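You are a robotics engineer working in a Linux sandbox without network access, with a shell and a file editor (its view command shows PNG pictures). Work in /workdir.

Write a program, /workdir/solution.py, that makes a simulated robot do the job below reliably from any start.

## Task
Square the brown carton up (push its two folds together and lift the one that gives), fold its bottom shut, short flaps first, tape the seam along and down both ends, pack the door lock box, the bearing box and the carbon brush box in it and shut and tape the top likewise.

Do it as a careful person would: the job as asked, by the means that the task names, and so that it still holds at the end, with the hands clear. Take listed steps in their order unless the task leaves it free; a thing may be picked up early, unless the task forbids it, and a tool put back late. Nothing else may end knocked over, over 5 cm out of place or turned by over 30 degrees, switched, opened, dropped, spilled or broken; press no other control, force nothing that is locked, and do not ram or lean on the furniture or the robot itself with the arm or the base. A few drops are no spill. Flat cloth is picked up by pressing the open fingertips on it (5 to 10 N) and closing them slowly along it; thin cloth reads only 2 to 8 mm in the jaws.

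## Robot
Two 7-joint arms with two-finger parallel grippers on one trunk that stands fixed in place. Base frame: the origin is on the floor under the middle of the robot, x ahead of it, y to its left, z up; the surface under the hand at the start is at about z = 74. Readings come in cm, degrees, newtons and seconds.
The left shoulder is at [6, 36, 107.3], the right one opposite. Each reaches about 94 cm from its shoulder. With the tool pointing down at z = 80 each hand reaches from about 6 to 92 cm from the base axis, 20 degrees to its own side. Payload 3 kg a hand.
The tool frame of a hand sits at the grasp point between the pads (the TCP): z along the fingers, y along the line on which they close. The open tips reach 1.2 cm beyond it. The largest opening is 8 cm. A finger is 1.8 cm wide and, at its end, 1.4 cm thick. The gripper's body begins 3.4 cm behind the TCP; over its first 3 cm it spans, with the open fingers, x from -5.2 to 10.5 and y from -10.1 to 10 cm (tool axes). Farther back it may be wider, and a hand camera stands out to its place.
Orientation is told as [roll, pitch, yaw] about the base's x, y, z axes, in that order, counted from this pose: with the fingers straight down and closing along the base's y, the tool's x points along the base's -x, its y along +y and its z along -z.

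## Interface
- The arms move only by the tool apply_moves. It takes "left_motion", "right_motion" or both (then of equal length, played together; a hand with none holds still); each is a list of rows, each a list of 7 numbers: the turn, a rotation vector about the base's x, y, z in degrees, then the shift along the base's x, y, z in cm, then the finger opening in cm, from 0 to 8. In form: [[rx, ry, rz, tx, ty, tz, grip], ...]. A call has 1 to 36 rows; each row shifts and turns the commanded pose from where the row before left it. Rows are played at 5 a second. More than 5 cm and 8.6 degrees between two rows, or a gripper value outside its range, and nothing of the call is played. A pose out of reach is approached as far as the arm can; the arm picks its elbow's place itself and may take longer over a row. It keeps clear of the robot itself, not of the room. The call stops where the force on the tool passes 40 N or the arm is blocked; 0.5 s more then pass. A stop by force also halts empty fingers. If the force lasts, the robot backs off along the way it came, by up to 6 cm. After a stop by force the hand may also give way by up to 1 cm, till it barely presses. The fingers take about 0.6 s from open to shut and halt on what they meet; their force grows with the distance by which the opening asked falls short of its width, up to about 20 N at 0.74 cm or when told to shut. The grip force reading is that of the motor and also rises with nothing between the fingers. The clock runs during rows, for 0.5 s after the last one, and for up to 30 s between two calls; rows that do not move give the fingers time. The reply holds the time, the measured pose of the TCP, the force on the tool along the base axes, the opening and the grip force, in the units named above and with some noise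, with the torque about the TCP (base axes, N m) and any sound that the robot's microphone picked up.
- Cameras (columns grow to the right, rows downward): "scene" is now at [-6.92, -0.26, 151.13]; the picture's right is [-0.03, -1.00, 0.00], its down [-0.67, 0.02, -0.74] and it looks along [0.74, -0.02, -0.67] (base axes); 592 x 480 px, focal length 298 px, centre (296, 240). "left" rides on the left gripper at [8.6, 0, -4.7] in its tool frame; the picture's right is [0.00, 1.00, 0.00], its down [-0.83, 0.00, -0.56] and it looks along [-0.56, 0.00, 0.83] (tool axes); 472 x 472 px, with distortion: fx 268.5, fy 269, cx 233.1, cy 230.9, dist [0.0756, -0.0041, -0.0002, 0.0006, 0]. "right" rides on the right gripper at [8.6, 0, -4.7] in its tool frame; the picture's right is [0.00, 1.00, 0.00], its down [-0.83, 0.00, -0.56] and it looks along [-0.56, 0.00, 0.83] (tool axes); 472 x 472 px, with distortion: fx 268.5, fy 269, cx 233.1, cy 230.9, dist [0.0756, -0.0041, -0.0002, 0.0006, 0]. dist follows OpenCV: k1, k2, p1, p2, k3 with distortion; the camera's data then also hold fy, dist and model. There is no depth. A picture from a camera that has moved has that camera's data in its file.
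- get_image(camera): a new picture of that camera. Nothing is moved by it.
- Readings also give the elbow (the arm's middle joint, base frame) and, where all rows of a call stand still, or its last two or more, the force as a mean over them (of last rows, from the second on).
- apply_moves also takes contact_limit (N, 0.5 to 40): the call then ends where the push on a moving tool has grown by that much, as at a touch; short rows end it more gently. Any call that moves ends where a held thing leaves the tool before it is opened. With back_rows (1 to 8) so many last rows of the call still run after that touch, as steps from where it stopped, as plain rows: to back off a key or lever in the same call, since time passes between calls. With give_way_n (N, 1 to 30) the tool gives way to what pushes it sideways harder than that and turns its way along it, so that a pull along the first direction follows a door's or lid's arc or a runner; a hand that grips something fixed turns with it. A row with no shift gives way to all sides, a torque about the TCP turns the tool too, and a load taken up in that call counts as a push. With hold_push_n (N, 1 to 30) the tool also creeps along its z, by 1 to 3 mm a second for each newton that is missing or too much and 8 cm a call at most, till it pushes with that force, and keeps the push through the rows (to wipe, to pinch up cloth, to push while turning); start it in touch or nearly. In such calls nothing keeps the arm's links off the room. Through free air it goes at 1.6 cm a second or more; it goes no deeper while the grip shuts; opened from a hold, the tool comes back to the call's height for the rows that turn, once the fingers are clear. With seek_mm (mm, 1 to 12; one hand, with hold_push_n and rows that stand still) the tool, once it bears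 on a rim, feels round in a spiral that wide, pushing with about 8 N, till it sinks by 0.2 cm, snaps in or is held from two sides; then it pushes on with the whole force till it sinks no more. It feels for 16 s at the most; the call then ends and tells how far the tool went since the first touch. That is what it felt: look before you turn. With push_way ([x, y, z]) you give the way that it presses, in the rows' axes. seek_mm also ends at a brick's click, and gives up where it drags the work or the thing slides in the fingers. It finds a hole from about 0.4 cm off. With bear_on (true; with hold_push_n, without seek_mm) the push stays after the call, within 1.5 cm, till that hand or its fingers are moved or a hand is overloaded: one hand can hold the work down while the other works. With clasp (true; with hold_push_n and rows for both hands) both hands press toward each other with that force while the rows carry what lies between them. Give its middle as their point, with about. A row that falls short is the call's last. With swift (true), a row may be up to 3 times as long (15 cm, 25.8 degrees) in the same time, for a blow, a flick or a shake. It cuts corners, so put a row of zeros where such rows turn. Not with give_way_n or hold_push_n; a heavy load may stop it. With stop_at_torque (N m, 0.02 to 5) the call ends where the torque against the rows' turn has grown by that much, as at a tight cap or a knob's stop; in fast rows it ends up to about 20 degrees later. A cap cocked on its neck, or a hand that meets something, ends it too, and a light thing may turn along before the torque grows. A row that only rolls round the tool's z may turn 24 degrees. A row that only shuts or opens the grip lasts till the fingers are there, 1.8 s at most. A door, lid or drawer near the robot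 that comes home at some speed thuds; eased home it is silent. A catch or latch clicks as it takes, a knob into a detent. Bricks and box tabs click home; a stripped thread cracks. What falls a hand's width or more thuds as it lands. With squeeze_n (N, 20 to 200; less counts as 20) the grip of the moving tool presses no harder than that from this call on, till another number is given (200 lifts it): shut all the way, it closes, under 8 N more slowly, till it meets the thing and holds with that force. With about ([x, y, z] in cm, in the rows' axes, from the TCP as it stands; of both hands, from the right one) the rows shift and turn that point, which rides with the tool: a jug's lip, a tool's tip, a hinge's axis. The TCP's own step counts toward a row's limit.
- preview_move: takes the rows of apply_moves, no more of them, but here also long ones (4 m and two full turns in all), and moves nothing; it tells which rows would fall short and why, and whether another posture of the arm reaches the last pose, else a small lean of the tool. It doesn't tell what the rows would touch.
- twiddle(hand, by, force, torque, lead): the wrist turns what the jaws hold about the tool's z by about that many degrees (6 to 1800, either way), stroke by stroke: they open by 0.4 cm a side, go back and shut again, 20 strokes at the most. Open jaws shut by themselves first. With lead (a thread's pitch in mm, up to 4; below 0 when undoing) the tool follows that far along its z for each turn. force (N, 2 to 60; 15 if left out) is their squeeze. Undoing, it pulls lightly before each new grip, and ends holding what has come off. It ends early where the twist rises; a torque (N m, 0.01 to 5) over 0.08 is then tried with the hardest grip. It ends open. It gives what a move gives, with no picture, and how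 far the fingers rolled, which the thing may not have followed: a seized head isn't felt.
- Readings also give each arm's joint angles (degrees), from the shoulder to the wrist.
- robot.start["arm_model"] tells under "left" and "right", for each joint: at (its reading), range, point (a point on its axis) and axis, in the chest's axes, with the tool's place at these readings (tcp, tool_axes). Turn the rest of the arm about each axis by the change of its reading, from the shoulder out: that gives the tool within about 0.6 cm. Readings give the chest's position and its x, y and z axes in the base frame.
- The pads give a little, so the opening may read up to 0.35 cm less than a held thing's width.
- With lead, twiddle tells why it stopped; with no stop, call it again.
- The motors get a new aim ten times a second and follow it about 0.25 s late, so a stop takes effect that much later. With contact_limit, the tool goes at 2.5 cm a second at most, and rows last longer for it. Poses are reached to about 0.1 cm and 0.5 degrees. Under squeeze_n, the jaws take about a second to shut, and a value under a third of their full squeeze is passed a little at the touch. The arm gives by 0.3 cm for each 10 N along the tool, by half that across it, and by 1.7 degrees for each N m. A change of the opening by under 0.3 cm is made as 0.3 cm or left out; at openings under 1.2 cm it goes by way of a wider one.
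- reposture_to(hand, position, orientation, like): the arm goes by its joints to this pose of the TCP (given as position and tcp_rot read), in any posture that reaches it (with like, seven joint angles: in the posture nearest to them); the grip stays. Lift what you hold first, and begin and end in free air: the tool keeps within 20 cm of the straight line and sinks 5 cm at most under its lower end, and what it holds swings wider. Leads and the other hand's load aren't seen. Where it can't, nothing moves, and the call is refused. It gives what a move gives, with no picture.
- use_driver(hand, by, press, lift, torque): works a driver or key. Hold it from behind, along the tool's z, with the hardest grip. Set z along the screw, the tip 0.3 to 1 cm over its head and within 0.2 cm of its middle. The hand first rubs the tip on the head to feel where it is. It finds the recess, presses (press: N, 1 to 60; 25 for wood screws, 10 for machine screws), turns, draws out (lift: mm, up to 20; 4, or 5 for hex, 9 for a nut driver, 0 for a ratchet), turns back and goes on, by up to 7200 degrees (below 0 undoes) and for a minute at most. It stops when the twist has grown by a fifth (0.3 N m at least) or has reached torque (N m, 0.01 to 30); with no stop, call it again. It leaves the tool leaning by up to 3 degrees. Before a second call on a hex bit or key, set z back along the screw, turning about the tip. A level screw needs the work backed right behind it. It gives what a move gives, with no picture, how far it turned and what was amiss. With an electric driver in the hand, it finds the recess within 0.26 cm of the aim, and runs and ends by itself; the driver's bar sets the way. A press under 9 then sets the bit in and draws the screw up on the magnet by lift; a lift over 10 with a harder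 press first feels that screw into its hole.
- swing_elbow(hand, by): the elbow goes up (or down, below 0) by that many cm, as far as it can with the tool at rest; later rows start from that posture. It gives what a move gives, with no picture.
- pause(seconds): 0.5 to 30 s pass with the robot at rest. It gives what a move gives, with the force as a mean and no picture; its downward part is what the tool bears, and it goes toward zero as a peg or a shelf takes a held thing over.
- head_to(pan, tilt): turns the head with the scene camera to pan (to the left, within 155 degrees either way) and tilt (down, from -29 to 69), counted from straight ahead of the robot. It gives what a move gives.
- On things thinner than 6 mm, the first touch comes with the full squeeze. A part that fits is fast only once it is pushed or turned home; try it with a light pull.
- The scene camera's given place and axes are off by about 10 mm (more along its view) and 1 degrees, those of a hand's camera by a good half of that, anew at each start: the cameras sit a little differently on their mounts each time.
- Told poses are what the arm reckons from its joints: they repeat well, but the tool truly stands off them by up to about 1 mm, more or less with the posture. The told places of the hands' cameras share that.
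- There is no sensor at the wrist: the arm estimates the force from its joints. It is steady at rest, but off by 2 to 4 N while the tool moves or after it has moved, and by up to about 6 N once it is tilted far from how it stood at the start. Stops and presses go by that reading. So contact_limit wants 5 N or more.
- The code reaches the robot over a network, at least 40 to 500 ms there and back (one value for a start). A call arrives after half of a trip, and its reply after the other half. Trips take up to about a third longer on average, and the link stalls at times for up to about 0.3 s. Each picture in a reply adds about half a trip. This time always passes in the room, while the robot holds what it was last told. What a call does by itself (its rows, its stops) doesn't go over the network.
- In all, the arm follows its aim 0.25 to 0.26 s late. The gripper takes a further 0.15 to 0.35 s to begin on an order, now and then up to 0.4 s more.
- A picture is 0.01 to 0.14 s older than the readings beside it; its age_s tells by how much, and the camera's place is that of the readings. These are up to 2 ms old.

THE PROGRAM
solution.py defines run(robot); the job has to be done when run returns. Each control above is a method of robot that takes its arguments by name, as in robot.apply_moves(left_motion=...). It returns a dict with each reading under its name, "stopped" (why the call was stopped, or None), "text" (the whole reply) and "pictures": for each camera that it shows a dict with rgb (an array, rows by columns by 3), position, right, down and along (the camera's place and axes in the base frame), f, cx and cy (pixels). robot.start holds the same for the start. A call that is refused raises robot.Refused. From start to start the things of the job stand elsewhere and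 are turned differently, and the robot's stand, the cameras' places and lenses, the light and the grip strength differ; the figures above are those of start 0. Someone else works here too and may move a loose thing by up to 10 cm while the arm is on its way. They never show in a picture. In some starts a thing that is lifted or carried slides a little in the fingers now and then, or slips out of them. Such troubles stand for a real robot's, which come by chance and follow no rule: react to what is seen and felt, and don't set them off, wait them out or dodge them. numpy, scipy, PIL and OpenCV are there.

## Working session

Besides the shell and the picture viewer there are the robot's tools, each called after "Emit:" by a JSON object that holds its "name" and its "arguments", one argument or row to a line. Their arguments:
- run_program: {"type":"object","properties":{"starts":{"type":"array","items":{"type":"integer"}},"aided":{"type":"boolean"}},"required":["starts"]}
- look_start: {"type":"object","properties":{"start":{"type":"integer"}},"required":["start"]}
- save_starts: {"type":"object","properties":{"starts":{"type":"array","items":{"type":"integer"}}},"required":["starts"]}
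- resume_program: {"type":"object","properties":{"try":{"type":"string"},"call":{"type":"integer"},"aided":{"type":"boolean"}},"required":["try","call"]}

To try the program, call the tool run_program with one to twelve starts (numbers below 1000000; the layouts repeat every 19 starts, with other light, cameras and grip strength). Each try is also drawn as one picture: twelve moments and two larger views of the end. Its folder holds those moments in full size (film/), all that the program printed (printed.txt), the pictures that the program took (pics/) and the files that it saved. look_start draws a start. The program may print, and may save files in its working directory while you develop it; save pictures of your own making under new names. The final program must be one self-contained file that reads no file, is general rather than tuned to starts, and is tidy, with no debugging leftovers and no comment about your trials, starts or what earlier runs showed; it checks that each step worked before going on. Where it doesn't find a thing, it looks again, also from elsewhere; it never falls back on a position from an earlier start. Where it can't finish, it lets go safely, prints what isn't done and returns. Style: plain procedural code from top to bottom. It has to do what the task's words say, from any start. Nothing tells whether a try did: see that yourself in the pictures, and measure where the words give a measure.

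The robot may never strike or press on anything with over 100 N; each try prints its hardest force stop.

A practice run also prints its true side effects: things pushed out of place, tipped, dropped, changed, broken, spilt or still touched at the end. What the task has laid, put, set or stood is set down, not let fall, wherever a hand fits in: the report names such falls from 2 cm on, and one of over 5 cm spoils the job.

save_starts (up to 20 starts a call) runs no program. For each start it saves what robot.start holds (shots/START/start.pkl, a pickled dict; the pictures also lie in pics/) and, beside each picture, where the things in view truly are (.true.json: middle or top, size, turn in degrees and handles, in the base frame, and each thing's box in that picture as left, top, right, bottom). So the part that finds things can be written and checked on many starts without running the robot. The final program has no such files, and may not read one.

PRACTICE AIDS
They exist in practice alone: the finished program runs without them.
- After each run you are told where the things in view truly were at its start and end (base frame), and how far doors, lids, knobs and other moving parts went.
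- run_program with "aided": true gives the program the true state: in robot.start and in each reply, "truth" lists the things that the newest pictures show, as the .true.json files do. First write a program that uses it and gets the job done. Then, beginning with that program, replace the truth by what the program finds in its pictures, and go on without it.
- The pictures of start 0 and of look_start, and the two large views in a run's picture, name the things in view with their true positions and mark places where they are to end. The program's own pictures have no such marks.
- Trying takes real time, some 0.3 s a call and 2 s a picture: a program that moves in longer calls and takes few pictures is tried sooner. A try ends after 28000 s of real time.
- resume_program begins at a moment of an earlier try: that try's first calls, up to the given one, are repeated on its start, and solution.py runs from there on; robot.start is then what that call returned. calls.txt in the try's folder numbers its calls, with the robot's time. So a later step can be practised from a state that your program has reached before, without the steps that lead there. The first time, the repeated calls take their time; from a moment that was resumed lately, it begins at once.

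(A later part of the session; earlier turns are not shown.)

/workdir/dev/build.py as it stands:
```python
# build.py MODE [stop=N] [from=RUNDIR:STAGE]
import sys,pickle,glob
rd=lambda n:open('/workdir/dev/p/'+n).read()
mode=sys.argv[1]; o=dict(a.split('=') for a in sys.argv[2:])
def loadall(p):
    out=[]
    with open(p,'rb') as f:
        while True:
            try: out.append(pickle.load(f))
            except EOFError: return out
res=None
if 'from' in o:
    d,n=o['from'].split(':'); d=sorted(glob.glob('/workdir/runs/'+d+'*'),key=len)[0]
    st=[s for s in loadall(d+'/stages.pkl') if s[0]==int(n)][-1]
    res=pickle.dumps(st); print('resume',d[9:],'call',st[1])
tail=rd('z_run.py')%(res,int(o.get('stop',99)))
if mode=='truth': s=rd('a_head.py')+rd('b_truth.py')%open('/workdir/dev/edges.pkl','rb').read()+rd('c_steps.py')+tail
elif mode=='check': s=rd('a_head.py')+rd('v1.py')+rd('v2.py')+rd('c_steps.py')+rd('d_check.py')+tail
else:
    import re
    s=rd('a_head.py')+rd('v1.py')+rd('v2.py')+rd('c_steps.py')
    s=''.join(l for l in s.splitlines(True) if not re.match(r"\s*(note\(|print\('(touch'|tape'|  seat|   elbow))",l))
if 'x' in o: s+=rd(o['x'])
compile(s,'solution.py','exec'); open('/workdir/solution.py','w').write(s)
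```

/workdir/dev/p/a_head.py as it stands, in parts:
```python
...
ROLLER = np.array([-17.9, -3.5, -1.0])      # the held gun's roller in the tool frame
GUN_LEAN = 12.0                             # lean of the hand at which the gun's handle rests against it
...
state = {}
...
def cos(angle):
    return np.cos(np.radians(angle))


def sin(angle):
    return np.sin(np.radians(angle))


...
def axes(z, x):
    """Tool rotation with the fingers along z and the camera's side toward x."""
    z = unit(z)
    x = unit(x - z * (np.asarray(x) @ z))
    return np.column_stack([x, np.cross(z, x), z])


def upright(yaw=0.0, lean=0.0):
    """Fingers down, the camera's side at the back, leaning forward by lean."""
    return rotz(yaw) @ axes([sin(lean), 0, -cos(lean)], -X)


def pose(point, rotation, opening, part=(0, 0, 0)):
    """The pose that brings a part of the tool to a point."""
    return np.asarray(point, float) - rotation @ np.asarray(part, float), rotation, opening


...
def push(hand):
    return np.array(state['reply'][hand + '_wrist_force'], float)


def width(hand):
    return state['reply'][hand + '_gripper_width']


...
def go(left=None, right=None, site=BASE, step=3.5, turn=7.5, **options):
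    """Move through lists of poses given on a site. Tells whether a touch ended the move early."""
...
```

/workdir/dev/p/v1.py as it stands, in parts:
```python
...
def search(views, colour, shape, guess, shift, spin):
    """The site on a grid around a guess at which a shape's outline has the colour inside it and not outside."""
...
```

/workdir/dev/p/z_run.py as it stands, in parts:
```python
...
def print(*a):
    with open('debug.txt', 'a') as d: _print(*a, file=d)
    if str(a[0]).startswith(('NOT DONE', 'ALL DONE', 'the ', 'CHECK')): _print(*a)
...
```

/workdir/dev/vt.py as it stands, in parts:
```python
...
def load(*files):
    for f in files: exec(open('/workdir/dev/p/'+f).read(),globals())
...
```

View /tmp/a.png

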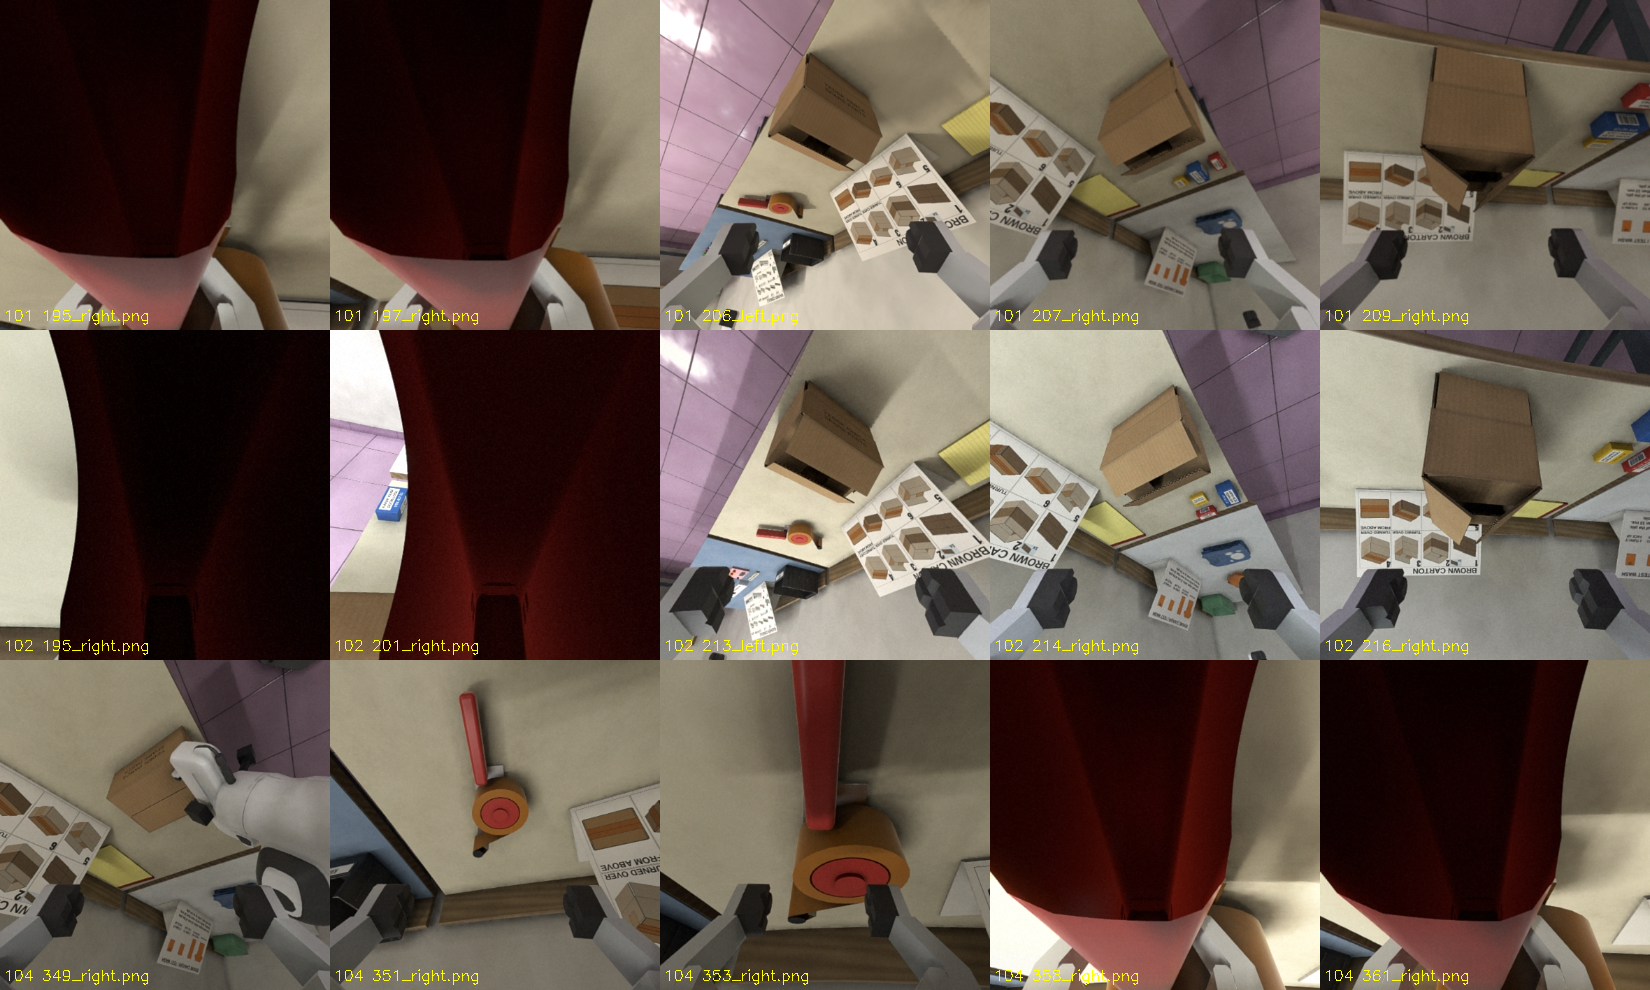

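```bash
cd /workdir; cp solution.py dev/final_042.py; python dev/build.py check stop=6; grep -n -B14 -A6 "did not stick" runs/040_start45/debug.txt | cut -c1-220; grep -h "left the tool" runs/0[34]*/debug.txt | cut -c1-200 | head -40
```

```text
142-      c135 apply t303.2 | l [57.8, -5.9, 92.8] F[-1, -1, 22] w6.79 | r [78.4, -58.4, 79.0] F[1, 0, 1] w4.96  
143-      c136 apply t305.2 | l [57.8, -5.9, 92.8] F[0, -1, 21] w6.79 | r [78.4, -58.4, 75.9] F[0, -1, 3] w4.96  
144-      c137 apply t307.0 | l [57.8, -5.9, 92.8] F[0, -1, 21] w6.79 | r [78.4, -58.4, 76.0] F[1, -1, 1] w2.2  
145-      c138 pause t308.3 | l [57.8, -5.9, 92.8] F[0, -2, 21] w6.79 | r [78.4, -58.4, 76.0] F[2, 0, 1] w2.2  
146-      c140 apply t310.6 | l [57.8, -5.9, 92.8] F[0, 0, 22] w6.79 | r [78.5, -58.4, 80.4] F[1, 0, -4] w2.2  
147-  seat tape gun 0.82 0.983
148-      c142 apply t314.6 | l [57.8, -5.9, 92.8] F[0, -1, 22] w6.79 | r [60.1, -58.4, 100.0] F[1, -1, -4] w2.2  
149-      c143 apply t319.3 | l [57.8, -5.9, 92.8] F[0, -1, 21] w6.82 | r [64.2, -30.0, 114.8] F[0, -1, -4] w2.2  
150-      c144 apply t322.3 | l [57.8, -5.9, 92.8] F[-1, 0, 21] w6.82 | r [76.8, -5.1, 113.1] F[1, 0, -4] w2.2  
151-  seat tape gun 0.82 0.972
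152-      c146 apply t324.4 | l [57.8, -5.9, 92.8] F[-1, 0, 21] w6.82 | r [77.4, -5.1, 104.5] F[1, 0, -4] w2.2  
153-      c147 apply t326.2 | l [57.8, -5.9, 92.8] F[-1, 0, 21] w6.82 | r [75.1, -5.2, 104.5] F[6, 0, -5] w2.26  
154-      c148 apply t327.2 | l [57.8, -5.9, 92.8] F[-1, 0, 21] w6.82 | r [74.5, -5.2, 104.5] F[7, 1, -3] w2.33  
155-      c149 apply t328.2 | l [57.8, -5.9, 92.8] F[-1, 0, 21] w6.82 | r [74.0, -5.1, 104.5] F[8, 1, -3] w2.39  
156:the tape did not stick
157-      c150 apply t332.2 | l [57.8, -5.9, 92.8] F[-1, 0, 21] w6.85 | r [73.7, -27.0, 114.4] F[1, 0, -4] w2.2  
158-      c151 apply t333.6 | l [57.9, -5.8, 101.7] F[-1, 0, 0] w6.97 | r [73.8, -27.0, 114.4] F[0, 0, -4] w2.2  
159-      c152 apply t339.9 | l [57.9, -5.8, 101.8] F[0, 0, 1] w6.97 | r [78.5, -58.5, 80.6] F[1, 0, -3] w2.2  
160-      c153 apply t343.1 | l [57.9, -5.8, 101.8] F[-1, 0, 1] w6.97 | r [78.5, -58.5, 76.2] F[1, -1, 1] w2.2  
161-      c154 apply t346.1 | l [57.9, -5.8, 101.8] F[-1, 0, 1] w6.97 | r [78.4, -58.4, 87.9] F[1, 0, 0] w4.99  
162-      c155 apply t350.4 | l [54.6, 8.2, 120.8] F[-1, 0, 1] w7.97 | r [54.6, -19.8, 120.9] F[0, -1, 0] w8.0  
      c26 apply t35.3 | l [72.1, 11.5, 81.5] F[-1, 1, 1] w0.0 | r [64.2, -56.4, 105.0] F[1, 0, -1] w8.01  stopped in row 5 (left hand): the held thing left the tool; the commanded pose is now the meas
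      c23 apply t32.3 | l [69.7, 22.1, 80.4] F[2, 1, 1] w0.0 | r [57.8, -38.5, 115.6] F[1, -1, -1] w8.01  stopped in row 7 (left hand): the held thing left the tool; the commanded pose is now the meas
      c68 apply t102.7 | l [70.9, 19.3, 80.4] F[1, 0, -1] w0.0 | r [57.8, -38.5, 115.6] F[0, 0, 0] w8.01  stopped in row 8 (left hand): the held thing left the tool; the commanded pose is now the meas
      c78 apply t116.1 | l [72.2, 14.2, 79.4] F[0, 0, 0] w0.0 | r [57.8, -38.5, 115.6] F[0, 0, 0] w8.01  stopped in row 5 (left hand): the held thing left the tool; the commanded pose is now the measu
      c117 apply t297.9 | l [58.0, -15.1, 93.2] F[1, 0, 7] w7.01 | r [75.5, -27.0, 113.8] F[-1, 2, -1] w0.0  stopped in row 6 (right hand): the held thing left the tool; the commanded pose is now the 
stopped in row 6 (right hand): the held thing left the tool; the commanded pose is now the measured one
```

Emit:
{"name": "run_program", "arguments": {
  "starts": [102,101],
  "aided": true
}}

```text
start 102: the program ran to its end; ended at 347 s after 164 calls; force stops 0; side effects: none; picture: runs/043_start102/film.png
truly, at the start (base frame, cm): brown carton middle [66.0, -12.8, 74.2], turned -80.0 degrees; door lock box middle [64.7, 18.5, 76.0], turned 158.0 degrees; brown carton inside top [61.6, -13.6, 81.3], turned -80.0 degrees; bearing box middle [83.3, 24.3, 75.0], turned -155.0 degrees; carbon brush box middle [83.4, 8.0, 75.3], turned 49.0 degrees; brown carton back bottom flap middle [59.9, -28.1, 75.1], turned to 0.0 degrees (shut 90.0, open 0.0); brown carton front bottom flap middle [57.5, -14.3, 74.2], turned to 0.0 degrees (shut 90.0, open 0.0); brown carton left bottom flap middle [57.4, -11.3, 74.8], turned to 0.0 degrees (shut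 90.0, open 0.0); brown carton back wall middle [68.4, -26.6, 75.1], turned to 178.0 degrees (shut 90.0, open 0.0); brown carton left wall middle [65.5, -9.8, 74.8], turned to 2.0 degrees (shut 90.0, open 0.0); brown carton back top flap middle [76.9, -25.1, 75.1], turned to 0.0 degrees (shut 90.0, open 0.0); brown carton front top flap middle [74.5, -11.3, 74.2], turned to 0.0 degrees (shut 90.0, open 0.0); brown carton left top flap middle [73.6, -8.4, 74.8], turned to 0.0 degrees (shut 90.0, open 0.0)
truly, at the end (base frame, cm): brown carton middle [64.3, -12.9, 86.1], turned 0.0 degrees; door lock box middle [56.0, 27.9, 76.0], turned 90.0 degrees; brown carton inside top [64.3, -5.8, 90.6], turned 0.0 degrees; bearing box middle [66.0, 26.1, 75.0], turned 90.0 degrees; carbon brush box middle [67.1, 35.0, 75.3], turned 0.0 degrees; brown carton left bottom flap middle [58.0, -5.9, 90.8], turned to 90.0 degrees (shut 90.0, open 0.0); brown carton left wall middle [54.4, -5.7, 86.1], turned to 87.3 degrees (shut 90.0, open 0.0); brown carton front bottom flap middle [64.3, -9.4, 91.2], turned to 90.3 degrees (shut 90.0, open 0.0); brown carton back bottom flap middle [64.9, -2.2, 91.2], turned to 90.3 degrees (shut 90.0, open 0.0); brown carton left top flap middle [54.4, -5.7, 77.9], turned to 0.0 degrees (shut 90.0, open 0.0); brown carton back wall middle [64.9, 1.4, 86.1], turned to 92.7 degrees (shut 90.0, open 0.0); brown carton right bottom flap middle [71.2, -5.6, 90.8], turned to 90.0 degrees (shut 90.0, open 0.0); brown carton front top flap middle [64.3, -12.9, 77.5], turned to 0.2 degrees (shut 90.0, open 0.0); brown carton back top flap middle [64.9, 1.3, 77.5], turned to 1.3 degrees (shut 90.0, open 0.0); brown carton right wall middle [74.8, -5.8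, 86.1], turned to 87.3 degrees (shut 90.0, open 0.0)
truly, parts that move: brown carton back bottom flap turns from 90 (shut) to 0 (open) degrees: 0 at the start, 0 to 90.4 on the way, 90.3 at the end; brown carton front bottom flap turns from 90 (shut) to 0 (open) degrees: 0 at the start, -0.1 to 90.3 on the way, 90.3 at the end; brown carton left bottom flap turns from 90 (shut) to 0 (open) degrees: 0 at the start, 0 to 167.6 on the way, 90 at the end; brown carton back wall turns from 90 (shut) to 0 (open) degrees: 178 at the start, 45 to 178 on the way, 92.7 at the end; brown carton left wall turns from 90 (shut) to 0 (open) degrees: 2 at the start, 2 to 135 on the way, 87.3 at the end; brown carton back top flap turns from 90 (shut) to 0 (open) degrees: 0 at the start, -0.2 to 1.3 on the way, 1.3 at the end; brown carton front top flap turns from 90 (shut) to 0 (open) degrees: 0 at the start, 0 to 1.3 on the way, 0.2 at the end; brown carton left top flap turns from 90 (shut) to 0 (open) degrees: 0 at the start, 0 to 0 on the way, 0 at the end

start 101: the program ran to its end; ended at 376 s after 180 calls; force stops 0; side effects: none; picture: runs/043_start101/film.png
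truly, at the start (base frame, cm): brown carton middle [78.5, -23.9, 74.2], turned -103.0 degrees; door lock box middle [70.8, 2.7, 76.0], turned -47.0 degrees; brown carton inside top [74.2, -22.9, 81.3], turned -103.0 degrees; bearing box middle [84.4, -1.2, 75.0], turned -13.0 degrees; carbon brush box middle [73.6, 17.4, 75.3], turned -16.0 degrees; brown carton back bottom flap middle [66.9, -35.6, 75.1], turned to 0.0 degrees (shut 90.0, open 0.0); brown carton right bottom flap middle [66.6, -38.6, 74.4], turned to -0.0 degrees (shut 90.0, open 0.0); brown carton front bottom flap middle [70.1, -22.0, 74.2], turned to 0.0 degrees (shut 90.0, open 0.0); brown carton left bottom flap middle [71.1, -19.1, 74.8], turned to 0.0 degrees (shut 90.0, open 0.0); brown carton back wall middle [75.3, -37.5, 75.1], turned to 178.0 degrees (shut 90.0, open 0.0); brown carton left wall middle [79.2, -21.0, 74.8], turned to 2.0 degrees (shut 90.0, open 0.0)
truly, at the end (base frame, cm): brown carton middle [71.4, -13.1, 86.1], turned 0.0 degrees; door lock box middle [74.4, 27.9, 76.0], turned -90.0 degrees; brown carton inside top [71.4, -5.9, 90.6], turned 0.0 degrees; bearing box middle [82.4, 30.0, 75.0], turned 0.0 degrees; carbon brush box middle [65.2, 26.9, 75.3], turned -90.0 degrees; brown carton left bottom flap middle [65.1, -6.0, 90.8], turned to 90.0 degrees (shut 90.0, open 0.0); brown carton left wall middle [61.5, -5.9, 86.1], turned to 87.6 degrees (shut 90.0, open 0.0); brown carton front bottom flap middle [71.4, -9.5, 91.2], turned to 90.2 degrees (shut 90.0, open 0.0); brown carton back bottom flap middle [72.0, -2.3, 91.2], turned to 90.3 degrees (shut 90.0, open 0.0); brown carton left top flap middle [61.5, -5.9, 77.9], turned to 0.0 degrees (shut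 90.0, open 0.0); brown carton back wall middle [72.0, 1.3, 86.1], turned to 92.4 degrees (shut 90.0, open 0.0); brown carton right bottom flap middle [78.3, -5.8, 90.8], turned to 90.0 degrees (shut 90.0, open 0.0); brown carton front top flap middle [71.4, -13.1, 77.5], turned to 0.2 degrees (shut 90.0, open 0.0); brown carton back top flap middle [72.0, 1.2, 77.5], turned to 1.4 degrees (shut 90.0, open 0.0); brown carton right wall middle [81.9, -5.9, 86.1], turned to 87.6 degrees (shut 90.0, open 0.0)
truly, parts that move: brown carton back bottom flap turns from 90 (shut) to 0 (open) degrees: 0 at the start, 0 to 90.4 on the way, 90.3 at the end; brown carton right bottom flap turns from 90 (shut) to 0 (open) degrees: -0 at the start, -0 to 166.3 on the way, 90 at the end; brown carton front bottom flap turns from 90 (shut) to 0 (open) degrees: 0 at the start, -0.2 to 90.3 on the way, 90.2 at the end; brown carton left bottom flap turns from 90 (shut) to 0 (open) degrees: 0 at the start, 0 to 165.3 on the way, 90 at the end; brown carton back wall turns from 90 (shut) to 0 (open) degrees: 178 at the start, 45 to 178 on the way, 92.4 at the end; brown carton left wall turns from 90 (shut) to 0 (open) degrees: 2 at the start, 2 to 135 on the way, 87.6 at the end; brown carton left top flap turns from 90 (shut) to 0 (open) degrees: 0 at the start, 0 to 0 on the way, 0 at the end; brown carton back top flap turns from 90 (shut) to 0 (open) degrees: 0 at the start, -0.2 to 1.4 on the way, 1.4 at the end
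```

```bash
cd /workdir; for d in runs/043_start102 runs/043_start101 ; do echo $d; grep -A42 "seat tape gun" $d/debug.txt | grep -v "^  see" | sed -n '1,34p' | sed -E 's/\| l [^|]*\|/|/; s/ q\[.*\]//' | cut -c1-150; done; python - <<'E'
import glob,re
for d in sorted(glob.glob('/workdir/runs/04[01]_*')):
    L=open(d+'/debug.txt').read().split('\n')
    for i,l in enumerate(L):
        if l.startswith('far wall') or 'did not stick' in l:
            out=[]
            for k in range(i-1,i-8,-1):
                if 'seat' in L[k]: break
                m=re.search(r'\| r \[(.*?)\] F\[(.*?)\] w(\S+) (.*)',L[k])
                if m: out.append('x%s F%s w%s %s'%(m[1].split(',')[0],m[2].split(',')[0],m[3],m[4].strip()))
            print(d[14:],l[:8],' | '.join(out[::-1]))
E
```

```text
runs/043_start102
  seat tape gun 0.786 0.998
      c135 apply t273.2 | r [60.2, -58.6, 100.1] F[0, 0, -2] w2.2  
      c136 apply t274.0 | r [60.2, -58.6, 100.1] F[0, -1, -2] w2.2  
      c137 apply t277.8 | r [64.3, -30.0, 114.8] F[4, -5, -1] w2.2  
      c138 apply t280.7 | r [76.9, -5.1, 113.3] F[2, -4, -1] w2.2  
  seat tape gun 0.786 0.997
      c140 apply t282.1 | r [77.6, -5.1, 104.6] F[2, -5, -1] w2.2  
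      c141 apply t283.7 | r [75.3, -5.2, 104.5] F[9, -2, 0] w2.2 rip 
far wall t284 | r [75.3, -5.2, 104.5] F[9, -2, 0] w2.2 rip
      c142 apply t288.1 | r [74.1, -5.1, 112.2] F[4, -3, 0] w2.2 rip, rip 
      c143 apply t291.4 | r [74.1, -5.0, 110.6] F[2, -3, 0] w2.2  stopped in row 14 (right hand): the force on the tool changed by as much as was aske
touch 1.013467029002726
      c144 apply t292.4 | r [74.0, -5.0, 110.7] F[2, -4, -2] w2.2  
      c145 apply t298.0 | r [63.0, -4.8, 110.0] F[4, -4, 11] w2.2 rip, rip, rip 
third t298 | r [63.0, -4.8, 110.0] F[4, -4, 11] w2.2 rip, rip, rip
      c146 apply t302.9 | r [62.9, -4.8, 110.0] F[3, -4, 11] w2.2  
      c147 apply t304.7 | r [62.9, -4.8, 110.0] F[3, -4, 10] w2.2  
beside t305 | r [62.9, -4.8, 110.0] F[3, -4, 10] w2.2 
      c148 apply t312.4 | r [40.3, -4.4, 105.2] F[3, -4, -2] w2.2 rip, rip, rip, rip 
      c149 apply t315.2 | r [36.4, -4.4, 99.7] F[3, -4, -1] w2.2  
corner t315 | r [36.4, -4.4, 99.7] F[3, -4, -1] w2.2 rip, rip, rip, rip
      c150 apply t316.6 | r [37.9, -4.4, 99.7] F[-3, -2, 0] w2.2 rip 
in t317 | r [37.9, -4.4, 99.7] F[-3, -2, 0] w2.2 rip
      c151 apply t318.9 | r [38.2, -4.4, 95.2] F[-4, -2, -1] w2.2 rip 
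near wall t319 | r [38.2, -4.4, 95.2] F[-4, -2, -1] w2.2 rip
      c152 apply t320.7 | r [43.4, -4.5, 100.6] F[2, -2, -2] w2.2  
      c153 apply t321.6 | r [45.0, -4.5, 101.7] F[-4, -4, 0] w2.2 snap 
cut t322 | r [45.0, -4.5, 101.7] F[-4, -4, 0] w2.2 snap
      c154 apply t323.6 | r [38.9, -4.5, 100.5] F[4, -3, -1] w2.2  
      c155 apply t325.6 | r [38.6, -26.4, 109.6] F[2, -3, -2] w2.2  
      c156 apply t327.3 | r [38.6, -26.5, 109.5] F[2, -3, -2] w2.2  
      c157 apply t333.7 | r [78.2, -58.4, 80.4] F[-1, -2, -3] w2.2  
      c158 apply t336.6 | r [78.3, -58.5, 76.1] F[0, -1, 3] w2.2  
      c159 apply t339.6 | r [78.2, -58.4, 87.9] F[1, -2, 0] w4.99  
runs/043_start101
  seat tape gun 0.737 0.999
      c151 apply t302.3 | r [59.9, -55.8, 99.9] F[0, -1, -3] w2.18  
      c152 apply t303.0 | r [60.0, -55.8, 99.9] F[0, -1, -4] w2.18  
      c153 apply t306.6 | r [71.1, -30.2, 114.6] F[-2, 2, -4] w2.18  
      c154 apply t309.5 | r [83.8, -5.4, 113.1] F[-3, 3, -2] w2.18  
  seat tape gun 0.737 0.993
      c156 apply t311.0 | r [84.4, -5.4, 104.3] F[0, 2, -3] w2.18  
      c157 apply t312.6 | r [82.2, -5.5, 104.4] F[4, 1, -2] w2.21 rip 
far wall t313 | r [82.2, -5.5, 104.4] F[4, 1, -2] w2.21 rip
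      c158 apply t317.0 | r [81.0, -5.4, 112.1] F[-1, 2, -4] w2.18 rip 
      c159 apply t319.9 | r [80.9, -5.4, 110.8] F[-1, 2, 1] w2.18 rip stopped in row 12 (right hand): the force on the tool changed by as much as was 
touch 1.2034670290027236
      c160 apply t320.9 | r [80.9, -5.4, 110.8] F[-1, 2, 1] w2.18  
      c161 apply t326.3 | r [70.0, -5.2, 110.1] F[-1, 4, 8] w2.18 rip, rip, rip 
third t326 | r [70.0, -5.2, 110.1] F[-1, 4, 8] w2.18 rip, rip, rip
      c162 apply t331.3 | r [70.0, -5.2, 110.1] F[-1, 4, 8] w2.18  
      c163 apply t333.1 | r [69.9, -5.2, 110.1] F[0, 4, 8] w2.18  
beside t333 | r [69.9, -5.2, 110.1] F[0, 4, 8] w2.18 
      c164 apply t340.8 | r [47.4, -4.8, 105.3] F[-2, 2, -2] w2.18 rip, rip, rip, rip 
      c165 apply t343.6 | r [43.5, -4.8, 99.8] F[-1, 2, -3] w2.18  
corner t344 | r [43.5, -4.8, 99.8] F[-1, 2, -3] w2.18 rip, rip, rip, rip
      c166 apply t345.2 | r [45.0, -4.8, 99.7] F[-8, 3, -1] w2.21 rip 
in t345 | r [45.0, -4.8, 99.7] F[-8, 3, -1] w2.21 rip
      c167 apply t347.6 | r [45.2, -4.8, 95.3] F[-10, 2, -2] w2.21 rip 
near wall t348 | r [45.2, -4.8, 95.3] F[-10, 2, -2] w2.21 rip
      c168 apply t349.3 | r [50.5, -4.9, 100.8] F[-2, 3, -2] w2.21  
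      c169 apply t350.3 | r [52.0, -4.8, 101.8] F[-8, 0, -2] w2.21 snap 
cut t350 | r [52.0, -4.8, 101.8] F[-8, 0, -2] w2.21 snap
      c170 apply t352.3 | r [46.0, -4.9, 100.7] F[-3, 2, -3] w2.21  
      c171 apply t354.3 | r [45.7, -26.7, 109.7] F[-2, 3, -2] w2.21  
      c172 apply t356.1 | r [45.7, -26.8, 109.7] F[-1, 3, -1] w2.21  
      c173 apply t362.4 | r [83.0, -55.8, 80.5] F[1, 1, -2] w2.18  
      c174 apply t365.4 | r [83.0, -55.8, 76.1] F[0, 3, 0] w2.18  
      c175 apply t368.5 | r [82.9, -55.8, 88.0] F[0, 0, 2] w4.99  
040_start20 far wall x77.6 F0 w2.2  | x75.3 F5 w2.23 rip
040_start24 far wall x77.6 F1 w2.21  | x75.3 F5 w2.27 rip
040_start24 far wall x72.0 F0 w2.21  | x69.7 F5 w2.25 rip
040_start40 far wall x77.5 F-1 w2.18  | x75.2 F5 w2.24 rip
040_start40 far wall x77.4 F-2 w2.18  | x75.0 F5 w2.22 rip
040_start45 the tape x77.4 F1 w2.2  | x75.1 F6 w2.26  | x74.5 F7 w2.33  | x74.0 F8 w2.39 
040_start45 far wall x77.4 F0 w2.2  | x75.1 F6 w2.26 rip
040_start45 far wall x77.1 F0 w2.2  | x74.7 F7 w2.26 rip
040_start6 far wall x85.2 F1 w2.2  | x82.8 F8 w2.2 rip
040_start6 far wall x84.5 F0 w2.2  | x82.1 F9 w2.2 rip
041_start46 far wall x78.0 F-2 w2.18  | x75.7 F5 w2.21 rip
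041_start46 far wall x77.5 F-1 w2.18  | x75.1 F6 w2.21 rip
041_start47 far wall x78.0 F-3 w2.2  | x75.6 F3 w2.25 rip
041_start47 far wall x77.3 F-3 w2.2  | x74.8 F2 w2.27 rip
041_start48 far wall x77.4 F-2 w2.21  | x75.0 F8 w2.24 rip
041_start48 far wall x76.8 F-1 w2.18  | x74.4 F6 w2.24 rip
041_start49 far wall x77.6 F0 w2.18  | x75.3 F6 w2.21 rip
041_start49 far wall x77.4 F-1 w2.18  | x75.1 F6 w2.23 rip
041_start50 far wall x77.7 F-3 w2.18  | x75.5 F3 w2.21 rip
041_start50 far wall x77.2 F-4 w2.18  | x75.0 F2 w2.21 rip
041_start52 far wall x77.1 F-1 w2.21  | x74.8 F6 w2.24 rip
041_start52 far wall x76.8 F1 w2.19  | x74.4 F5 w2.24 rip
041_start53 far wall x77.6 F0 w2.18  | x75.3 F8 w2.24 rip
041_start53 far wall x76.6 F0 w2.18  | x74.2 F7 w2.24 rip
041_start54 far wall x77.5 F5 w2.18  | x75.3 F11 w2.21 rip
041_start54 far wall x77.0 F5 w2.18  | x74.7 F10 w2.21 rip, snap, rip
```

```bash
cd /workdir; cat > dev/p/x2.py <<'E'

def tape_seam(site, rim, pressing):
    def at(x, z, slope, y=0.0):
        point, rotation, _ = pose([x, y, rim + 0.2 + z], axes(Y, [-cos(slope), 0, sin(slope)]), 0, ROLLER)
        return point, rotation @ upright().T @ upright(0, GUN_LEAN), 0
    go(left=[pressing], step=0.6)
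    go(right=[at(6, 6, 60, -25)], site=site)
    go(right=[at(12, 4, 78, -12), at(12.7, 3.5, 78)], site=site, step=3)
    for slope, z, y in ((80, -5.3, 0), (80, -5.3, 0), (74, -5.3, 0), (86, -5.3, 0), (92, -5.3, 0), (68, -4, 0), (80, -3, 0), (80, -5.3, 0)):
        go(right=[at(12.7, z, slope, y)], site=site, step=2.5)
        out = []
        for depth in np.arange(11.6, 9.7, -0.2):
            go(right=[at(depth, z, slope, y)], site=site, step=0.6)
            out.append('%.1f:%.0f/%.2f%s' % (depth, push('right')[0], width('right'), state['heard']))
        go(right=[at(depth, z + 1.5, slope, y)], site=site, step=0.5)
        out.append('up ' + state['heard'])
        for depth in (10.6, 11.0, 11.4, 12, 12.7, 14):
            go(right=[at(depth, z + 1.5, slope, y)], site=site, step=0.6)
            out.append('%.1f%s' % (depth, state['heard']))
        print('CHECK', slope, z, ' '.join(out))
    raise SystemExit
E
python dev/build.py check from=043_start102:5 x=x2.py
```

```text
resume runs/043_start102 call 119
```

Emit:
{"name": "resume_program", "arguments": {
  "try": "runs/043_start102",
  "call": 119,
  "aided": true
}}

```text
start 102: the program ran to its end; ended at 406 s after 163 calls; force stops 0; side effects: wc carton back bottom is still touched; wc carton front bottom is still touched; wc gun is still touched; picture: runs/044_start102/film.png
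truly, at the start (base frame, cm): brown carton middle [66.0, -12.8, 74.2], turned -80.0 degrees; door lock box middle [64.7, 18.5, 76.0], turned 158.0 degrees; brown carton inside top [61.6, -13.6, 81.3], turned -80.0 degrees; bearing box middle [83.3, 24.3, 75.0], turned -155.0 degrees; carbon brush box middle [83.4, 8.0, 75.3], turned 49.0 degrees; brown carton back bottom flap middle [59.9, -28.1, 75.1], turned to 0.0 degrees (shut 90.0, open 0.0); brown carton front bottom flap middle [57.5, -14.3, 74.2], turned to 0.0 degrees (shut 90.0, open 0.0); brown carton left bottom flap middle [57.4, -11.3, 74.8], turned to 0.0 degrees (shut 90.0, open 0.0); brown carton back wall middle [68.4, -26.6, 75.1], turned to 178.0 degrees (shut 90.0, open 0.0); brown carton left wall middle [65.5, -9.8, 74.8], turned to 2.0 degrees (shut 90.0, open 0.0); brown carton back top flap middle [76.9, -25.1, 75.1], turned to 0.0 degrees (shut 90.0, open 0.0); brown carton front top flap middle [74.5, -11.3, 74.2], turned to 0.0 degrees (shut 90.0, open 0.0); brown carton left top flap middle [73.6, -8.4, 74.8], turned to 0.0 degrees (shut 90.0, open 0.0)
truly, at the end (base frame, cm): brown carton middle [63.9, -13.1, 86.1], turned -1.0 degrees; door lock box middle [56.0, 27.9, 76.0], turned 90.0 degrees; brown carton inside top [64.0, -5.9, 90.6], turned -1.0 degrees; bearing box middle [66.0, 26.1, 75.0], turned 90.0 degrees; carbon brush box middle [67.1, 35.0, 75.3], turned 0.0 degrees; brown carton left bottom flap middle [57.7, -6.0, 90.8], turned to 90.0 degrees (shut 90.0, open 0.0); red tape gun middle [81.2, -6.3, 101.9], turned -5.0 degrees; brown carton front bottom flap middle [64.0, -9.6, 91.2], turned to 90.3 degrees (shut 90.0, open 0.0); brown carton left wall middle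 [54.2, -5.8, 86.1], turned to 87.2 degrees (shut 90.0, open 0.0); brown carton back bottom flap middle [64.7, -2.3, 91.2], turned to 90.3 degrees (shut 90.0, open 0.0); brown carton back wall middle [64.8, 1.2, 86.1], turned to 92.8 degrees (shut 90.0, open 0.0); brown carton left top flap middle [54.2, -5.8, 77.9], turned to 0.0 degrees (shut 90.0, open 0.0); brown carton front top flap middle [63.9, -13.1, 77.5], turned to 1.0 degrees (shut 90.0, open 0.0); brown carton back top flap middle [64.8, 1.2, 77.5], turned to 0.0 degrees (shut 90.0, open 0.0); leaflet middle [106.2, -18.8, 87.3], turned -83.0 degrees
truly, parts that move: brown carton back bottom flap turns from 90 (shut) to 0 (open) degrees: 0 at the start, 0 to 90.3 on the way, 90.3 at the end; brown carton front bottom flap turns from 90 (shut) to 0 (open) degrees: 0 at the start, -0.1 to 90.3 on the way, 90.3 at the end; brown carton left bottom flap turns from 90 (shut) to 0 (open) degrees: 0 at the start, 0 to 167.6 on the way, 90 at the end; brown carton back wall turns from 90 (shut) to 0 (open) degrees: 178 at the start, 45 to 178 on the way, 92.8 at the end; brown carton left wall turns from 90 (shut) to 0 (open) degrees: 2 at the start, 2 to 135 on the way, 87.2 at the end; brown carton back top flap turns from 90 (shut) to 0 (open) degrees: 0 at the start, -0.4 to 0.4 on the way, 0 at the end; brown carton front top flap turns from 90 (shut) to 0 (open) degrees: 0 at the start, 0 to 1.5 on the way, 1 at the end; brown carton left top flap turns from 90 (shut) to 0 (open) degrees: 0 at the start, 0 to 0 on the way, 0 at the end
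CHECK 80 -5.3 11.6:2/2.20 11.4:3/2.20 11.2:3/2.20 11.0:5/2.20 10.8:7/2.20 10.6:9/2.20 10.4:10/2.20 10.2:9/2.20 10.0:9/2.23 9.8:10/2.23 up rip 10.6 11.0 11.4 12.0 12.7 14.0
CHECK 80 -5.3 11.6:2/2.20 11.4:3/2.20 11.2:2/2.20 11.0:6/2.20 10.8:5/2.20 10.6:9/2.20 10.4:9/2.20 10.2:10/2.20 10.0:10/2.20 9.8:12/2.23 up rip 10.6 11.0 11.4 12.0 12.7 14.0
CHECK 74 -5.3 11.6:3/2.20 11.4:4/2.20 11.2:5/2.20 11.0:8/2.20 10.8:10/2.20 10.6:12/2.20 10.4:11/2.20 10.2:12/2.20 10.0:12/2.23 9.8:13/2.26 up  10.6 11.0 11.4 12.0 12.7 14.0
CHECK 86 -5.3 11.6:3/2.20 11.4:0/2.20 11.2:2/2.20 11.0:5/2.20 10.8:5/2.20 10.6:8/2.20 10.4:8/2.20 10.2:9/2.20 10.0:9/2.23 9.8:10/2.23 up rip 10.6 11.0 11.4 12.0 12.7 14.0
CHECK 92 -5.3 11.6:4/2.20 11.4:2/2.20 11.2:4/2.20 11.0:6/2.20 10.8:7/2.20 10.6:8/2.20 10.4:10/2.20 10.2:11/2.20 10.0:10/2.23 9.8:10/2.26 up rip 10.6 11.0 11.4 12.0 12.7 14.0
CHECK 68 -4 11.6:4/2.20 11.4:4/2.20 11.2:6/2.20 11.0:7/2.20 10.8:8/2.20 10.6:10/2.20 10.4:11/2.20 10.2:13/2.23 10.0:12/2.26 9.8:12/2.26 up  10.6 11.0 11.4 12.0 12.7 14.0
CHECK 80 -3 11.6:4/2.20 11.4:4/2.20 11.2:4/2.20 11.0:4/2.20 10.8:5/2.20 10.6:7/2.20rip 10.4:8/2.20 10.2:9/2.20 10.0:8/2.23 9.8:9/2.23 up rip 10.6 11.0 11.4 12.0 12.7 14.0
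CHECK 80 -5.3 11.6:2/2.20 11.4:2/2.20 11.2:3/2.20 11.0:5/2.20 10.8:6/2.20 10.6:7/2.20 10.4:8/2.20 10.2:8/2.20 10.0:9/2.23 9.8:11/2.23 up rip 10.6 11.0 11.4 12.0 12.7 14.0
```

```bash
cd /workdir; ls shots | tr '\n' ' '; python - <<'E'
import json,glob,pickle,numpy as np
for s in range(19):
    fs=glob.glob(f'/workdir/shots/{s}/pics/*scene*.true.json')
    if not fs: continue
    T=json.load(open(fs[0])); T=T if isinstance(T,list) else T.get('things',T)
    for t in T:
        if t['name']=='leaflet': print(s,{k:t[k] for k in t if k in('centre','size','yaw','top')})
E
grep -h "^spot" runs/04[013]*/debug.txt | cut -c1-75; ls runs/042_start103/pics | head -30 | tr '\n' ' '
```

```text
0 1 10 11 12 13 14 15 16 17 18 2 3 4 5 6 7 8 9 spot (array([64.25, -9.75,  0.  ]), 0.0) 51.75 34.25 {'door lock box': ((ar
spot (array([64., -6.,  0.]), 0.0) 51.5 44.5 {'door lock box': ((array([78.
spot (array([64.25, -6.  ,  0.  ]), 0.0) 51.75 39.25 {'door lock box': ((ar
spot (array([64., -6.,  0.]), 0.0) 51.5 39.5 {'door lock box': ((array([64.
spot (array([71.5, -6. ,  0. ]), 0.0) 61.5 39.5 {'door lock box': ((array([
spot (array([ 64.25, -14.75,   0.  ]), 0.0) 51.75 29.25 {'door lock box': (
spot (array([64.25, -6.  ,  0.  ]), 0.0) 51.75 44.5 {'door lock box': ((arr
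spot (array([64.25, -6.  ,  0.  ]), 0.0) 51.75 39.25 {'door lock box': ((ar
spot (array([64., -6.,  0.]), 0.0) 51.5 39.5 {'door lock box': ((array([75.
spot (array([64.25, -9.75,  0.  ]), 0.0) 51.75 34.25 {'door lock box': ((ar
spot (array([64.       , -3.2773573,  0.       ]), 0.0) 51.5 49.5 {'door lo
spot (array([64.  , -9.75,  0.  ]), 0.0) 51.5 34.25 {'door lock box': ((arr
spot (array([64., -6.,  0.]), 0.0) 51.5 44.25 {'door lock box': ((array([78
spot (array([64.25, -9.75,  0.  ]), 0.0) 51.75 34.25 {'door lock box': ((ar
spot (array([71.25, -6.  ,  0.  ]), 0.0) 61.25 39.25 {'door lock box': ((ar
spot (array([64., -6.,  0.]), 0.0) 51.5 39.25 {'door lock box': ((array([64
000_left.json 000_left.png 000_right.json 000_right.png 000_scene.json 000_scene.png 002_left.json 002_left.png 003_right.json 003_right.png 006_left.json 006_left.png 007_right.json 007_right.png 009_left.json 009_left.png 010_right.json 010_right.png 013_left.json 013_left.png 014_right.json 014_right.png 017_left.json 017_left.png 019_left.json 019_left.png 024_left.json 024_left.png 026_left.json 026_left.png 
```

```bash
cd /workdir; ls shots/0 shots/0/pics; head -c 600 shots/0/pics/*scene*.true.json; grep -l leaflet shots/*/pics/*.true.json | wc -l; python - <<'E'
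import cv2,numpy as np
a=cv2.imread('/workdir/runs/042_start101/pics/206_left.png'); b=cv2.imread('/workdir/runs/042_start102/pics/213_left.png')
f=lambda im:cv2.resize(cv2.rotate(im[170:400,240:472],cv2.ROTATE_180),None,fx=3.4,fy=3.4,interpolation=cv2.INTER_CUBIC)
cv2.imwrite('/tmp/a.png',np.hstack([f(a),f(b)]))
E
```

```text
shots/0:
pics
start.pkl

shots/0/pics:
000_left.json
000_left.png
000_left.true.json
000_right.json
000_right.png
000_right.true.json
000_scene.json
000_scene.png
000_scene.true.json
{"time_s": 0.0, "things": [{"name": "brown carton", "centre": [72.6, -25.1, 74.2], "size": [20.0, 10.1, 0.4], "yaw": -67.0, "tilt": 0, "foot_top_z": [74.0, 74.3]}, {"name": "door lock box", "centre": [61.1, -6.4, 76.0], "size": [9.2, 5.2, 4.0], "yaw": 73.0, "tilt": 0, "foot_top_z": [74.0, 78.0], "box": [297, 260, 328, 285]}, {"name": "brown carton inside", "top": [68.5, -26.8, 81.3], "size": [18.8, 12.8], "yaw": -67.0}, {"name": "bearing box", "centre": [73.2, -2.5, 75.0], "size": [5.2, 5.2, 2.0], "yaw": 52.0, "tilt": 0, "foot_top_z": [74.0, 76.0], "box": [290, 241, 309, 258]}, {"name": "carbo0
```

View /tmp/a.png

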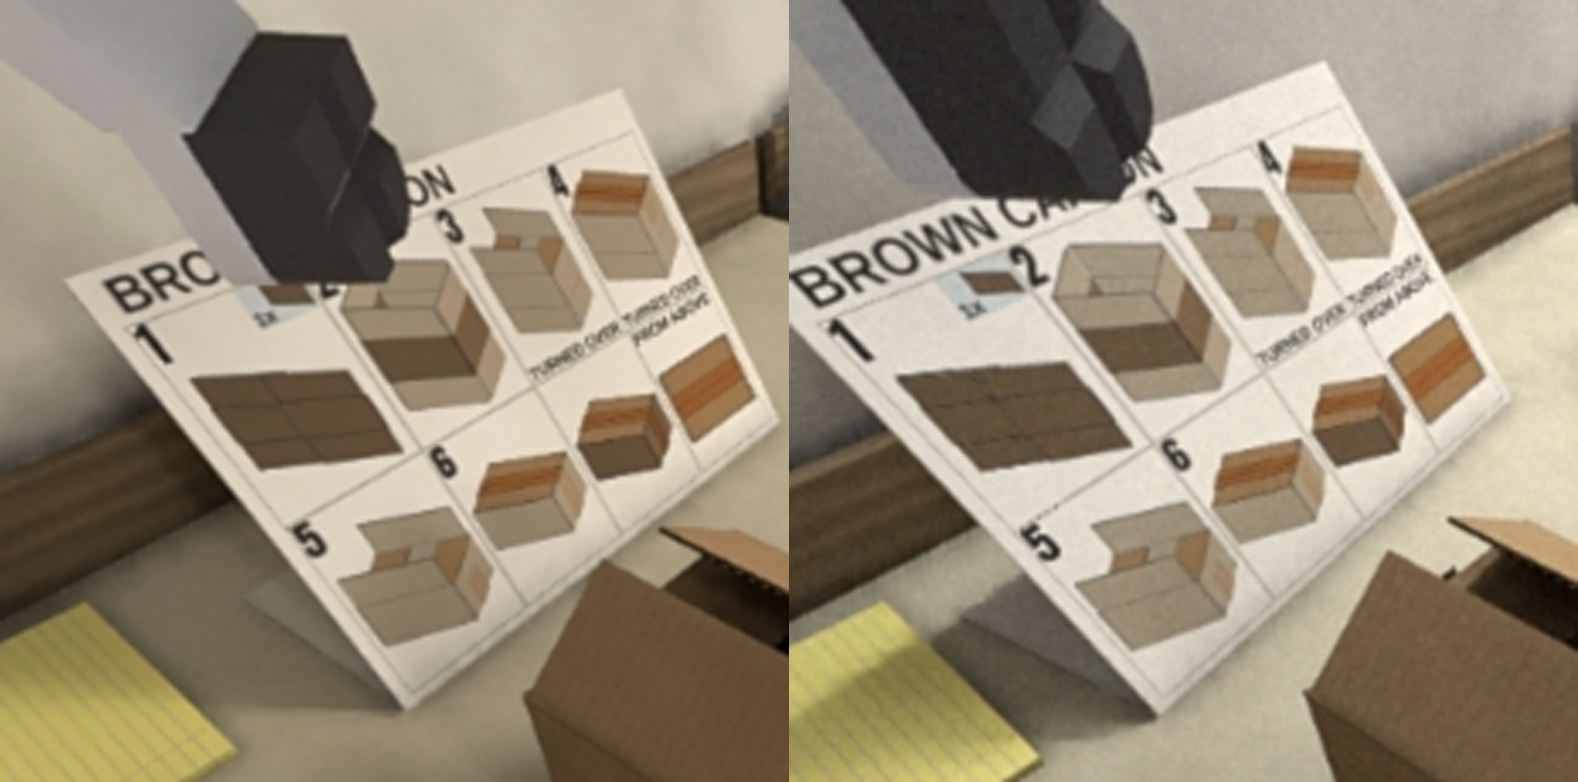

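```bash
cd /workdir/runs; for d in 03[6-9]_* 04[0-3]_*; do f=$d/debug.txt; [ -f $f ] || f=$d/printed.txt; n=$(grep -c "slid\|slipped\|left the tool" $f); [ $n -gt 0 ] && echo "$d: $(grep  "slid in\|slipped from\|right hand): the held" $f | sed -E 's/.*(stopped in row [0-9]+).*/GUN \1/' | tr '\n' ';')"; done; ls -d 03[6-9]_* 04[0-3]_* | wc -l; grep -B12 -A12 "right hand): the held" 040_start60/debug.txt | cut -c1-170 | head -30; ls 040_start60/pics | tail -n 24 | grep png | tr '\n' ' '
```

```text
036_start6: the door lock box slipped from the fingers;
040_start24: the tape gun slid in the fingers;
040_start6: the carbon brush box slipped from the fingers;the bearing box slipped from the fingers;the bearing box slipped from the fingers;
040_start60: GUN stopped in row 6;GUN stopped in row 6;
042_start101: the bearing box slipped from the fingers;GUN stopped in row 6;
042_start102: the carbon brush box slipped from the fingers;
042_start104: GUN stopped in row 4;
35
      c104 apply t272.6 | l [58.0, -15.1, 92.8] F[0, -1, 16] w6.88 | r [64.1, -55.6, 104.6] F[-1, 1, 0] w8.0  
  see find tape gun [ 67.5 -59.3] 12.1 share 0.79 [] moved [0.2 0.1] ERR [0.08 0.12] 0.1 
      c106 apply t276.1 | l [58.0, -15.0, 92.8] F[0, -1, 17] w6.89 | r [67.5, -59.3, 84.9] F[0, 0, 0] w5.01  
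  see still_at tape gun [ 67.4 -59.3] 12.2 share 0.71 [] moved [-0.  0.] ERR [0.07 0.14] 0.2 
      c108 apply t278.2 | l [58.0, -15.1, 92.8] F[-1, -1, 17] w6.89 | r [67.4, -59.3, 78.9] F[0, 1, 0] w5.01  
      c109 apply t280.4 | l [58.0, -15.1, 92.8] F[-1, -1, 17] w6.89 | r [67.5, -59.3, 75.9] F[0, 0, -1] w5.01  
      c110 apply t282.4 | l [58.0, -15.1, 92.8] F[-1, -1, 17] w6.89 | r [67.5, -59.3, 75.9] F[0, 0, -1] w2.18  
      c111 pause t283.8 | l [58.0, -15.1, 92.8] F[-1, 0, 17] w6.89 | r [67.5, -59.3, 75.9] F[-2, 0, 2] w2.18  
      c113 apply t286.6 | l [58.0, -15.1, 92.8] F[-1, 0, 17] w6.9 | r [67.4, -59.3, 80.4] F[-1, 1, -5] w2.18  
  seat tape gun 0.725 0.997
      c115 apply t290.6 | l [58.0, -15.1, 92.8] F[-1, -1, 17] w6.92 | r [60.1, -59.3, 100.0] F[0, 0, -6] w2.18  
      c116 apply t295.3 | l [58.0, -15.1, 92.8] F[0, -1, 16] w6.92 | r [64.6, -39.0, 114.7] F[-2, 1, -5] w2.18  
      c117 apply t297.9 | l [58.0, -15.1, 93.2] F[1, 0, 7] w7.01 | r [75.5, -27.0, 113.8] F[-1, 2, -1] w0.0  stopped in row 6 (right hand): the held thing left the tool; 
stopped in row 6 (right hand): the held thing left the tool; the commanded pose is now the measured one
      c118 apply t302.1 | l [58.0, -15.1, 93.2] F[0, -1, 8] w7.01 | r [75.4, -48.9, 123.8] F[-1, 1, 0] w0.0  
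      c119 apply t303.7 | l [58.0, -15.0, 102.7] F[2, 1, -1] w6.99 | r [75.5, -49.0, 123.7] F[-1, 0, -1] w0.0  
      c120 apply t309.6 | l [58.1, -15.1, 102.8] F[3, 1, -1] w6.99 | r [67.4, -59.3, 80.3] F[0, 0, -1] w0.0  
      c121 apply t313.0 | l [58.1, -15.1, 102.8] F[2, 0, -1] w6.99 | r [67.4, -59.4, 75.8] F[0, 2, 0] w0.0  
      c122 apply t316.4 | l [58.1, -15.1, 102.7] F[2, 1, -1] w6.99 | r [67.4, -59.4, 87.7] F[0, 1, -1] w5.01  
      c123 apply t320.4 | l [54.7, -1.0, 120.8] F[1, 0, -1] w8.0 | r [54.8, -28.9, 120.7] F[0, 1, 0] w8.0  
  see fit carton [ 64.5 -15. ] -0.4 share 0.82 [ 0  0 -2 -2  3] moved [-0.  0.] ERR [-0.1   0.02] -0.4 babof=53 baw=93 fbof=53 ftf=1 lbof=90 lw=87 rbof=90
  see fit carton [ 64.5 -15. ] -0.3 share 0.91 [ 0  0 14  3  3] moved [-0.1  0. ] ERR [-0.13  0.03] -0.3 babof=53 baw=93 fbof=53 ftf=1 lbof=90 lw=87 rbof=90
      c126 apply t324.9 | l [54.7, -1.0, 120.8] F[2, 0, 0] w8.0 | r [44.4, -16.6, 102.2] F[0, 1, 0] w8.0  
tape [ 3.  3.  8. 20. 21. 13. 18. 15.  3. 25.  2.  3.  2.]
      c128 apply t328.9 | l [44.0, 35.0, 108.0] F[3, 0, -1] w8.0 | r [44.4, -16.6, 102.2] F[1, 1, -1] w8.0  
      c129 apply t333.9 | l [44.0, 34.9, 108.0] F[2, 1, -1] w8.0 | r [77.3, -20.3, 106.5] F[0, 0, 0] w8.0  
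142_right.png 144_right.png 156_left.png 157_right.png 159_right.png 163_right.png 170_right.png 172_right.png 174_right.png 176_right.png 178_right.png 179_scene.png 
```

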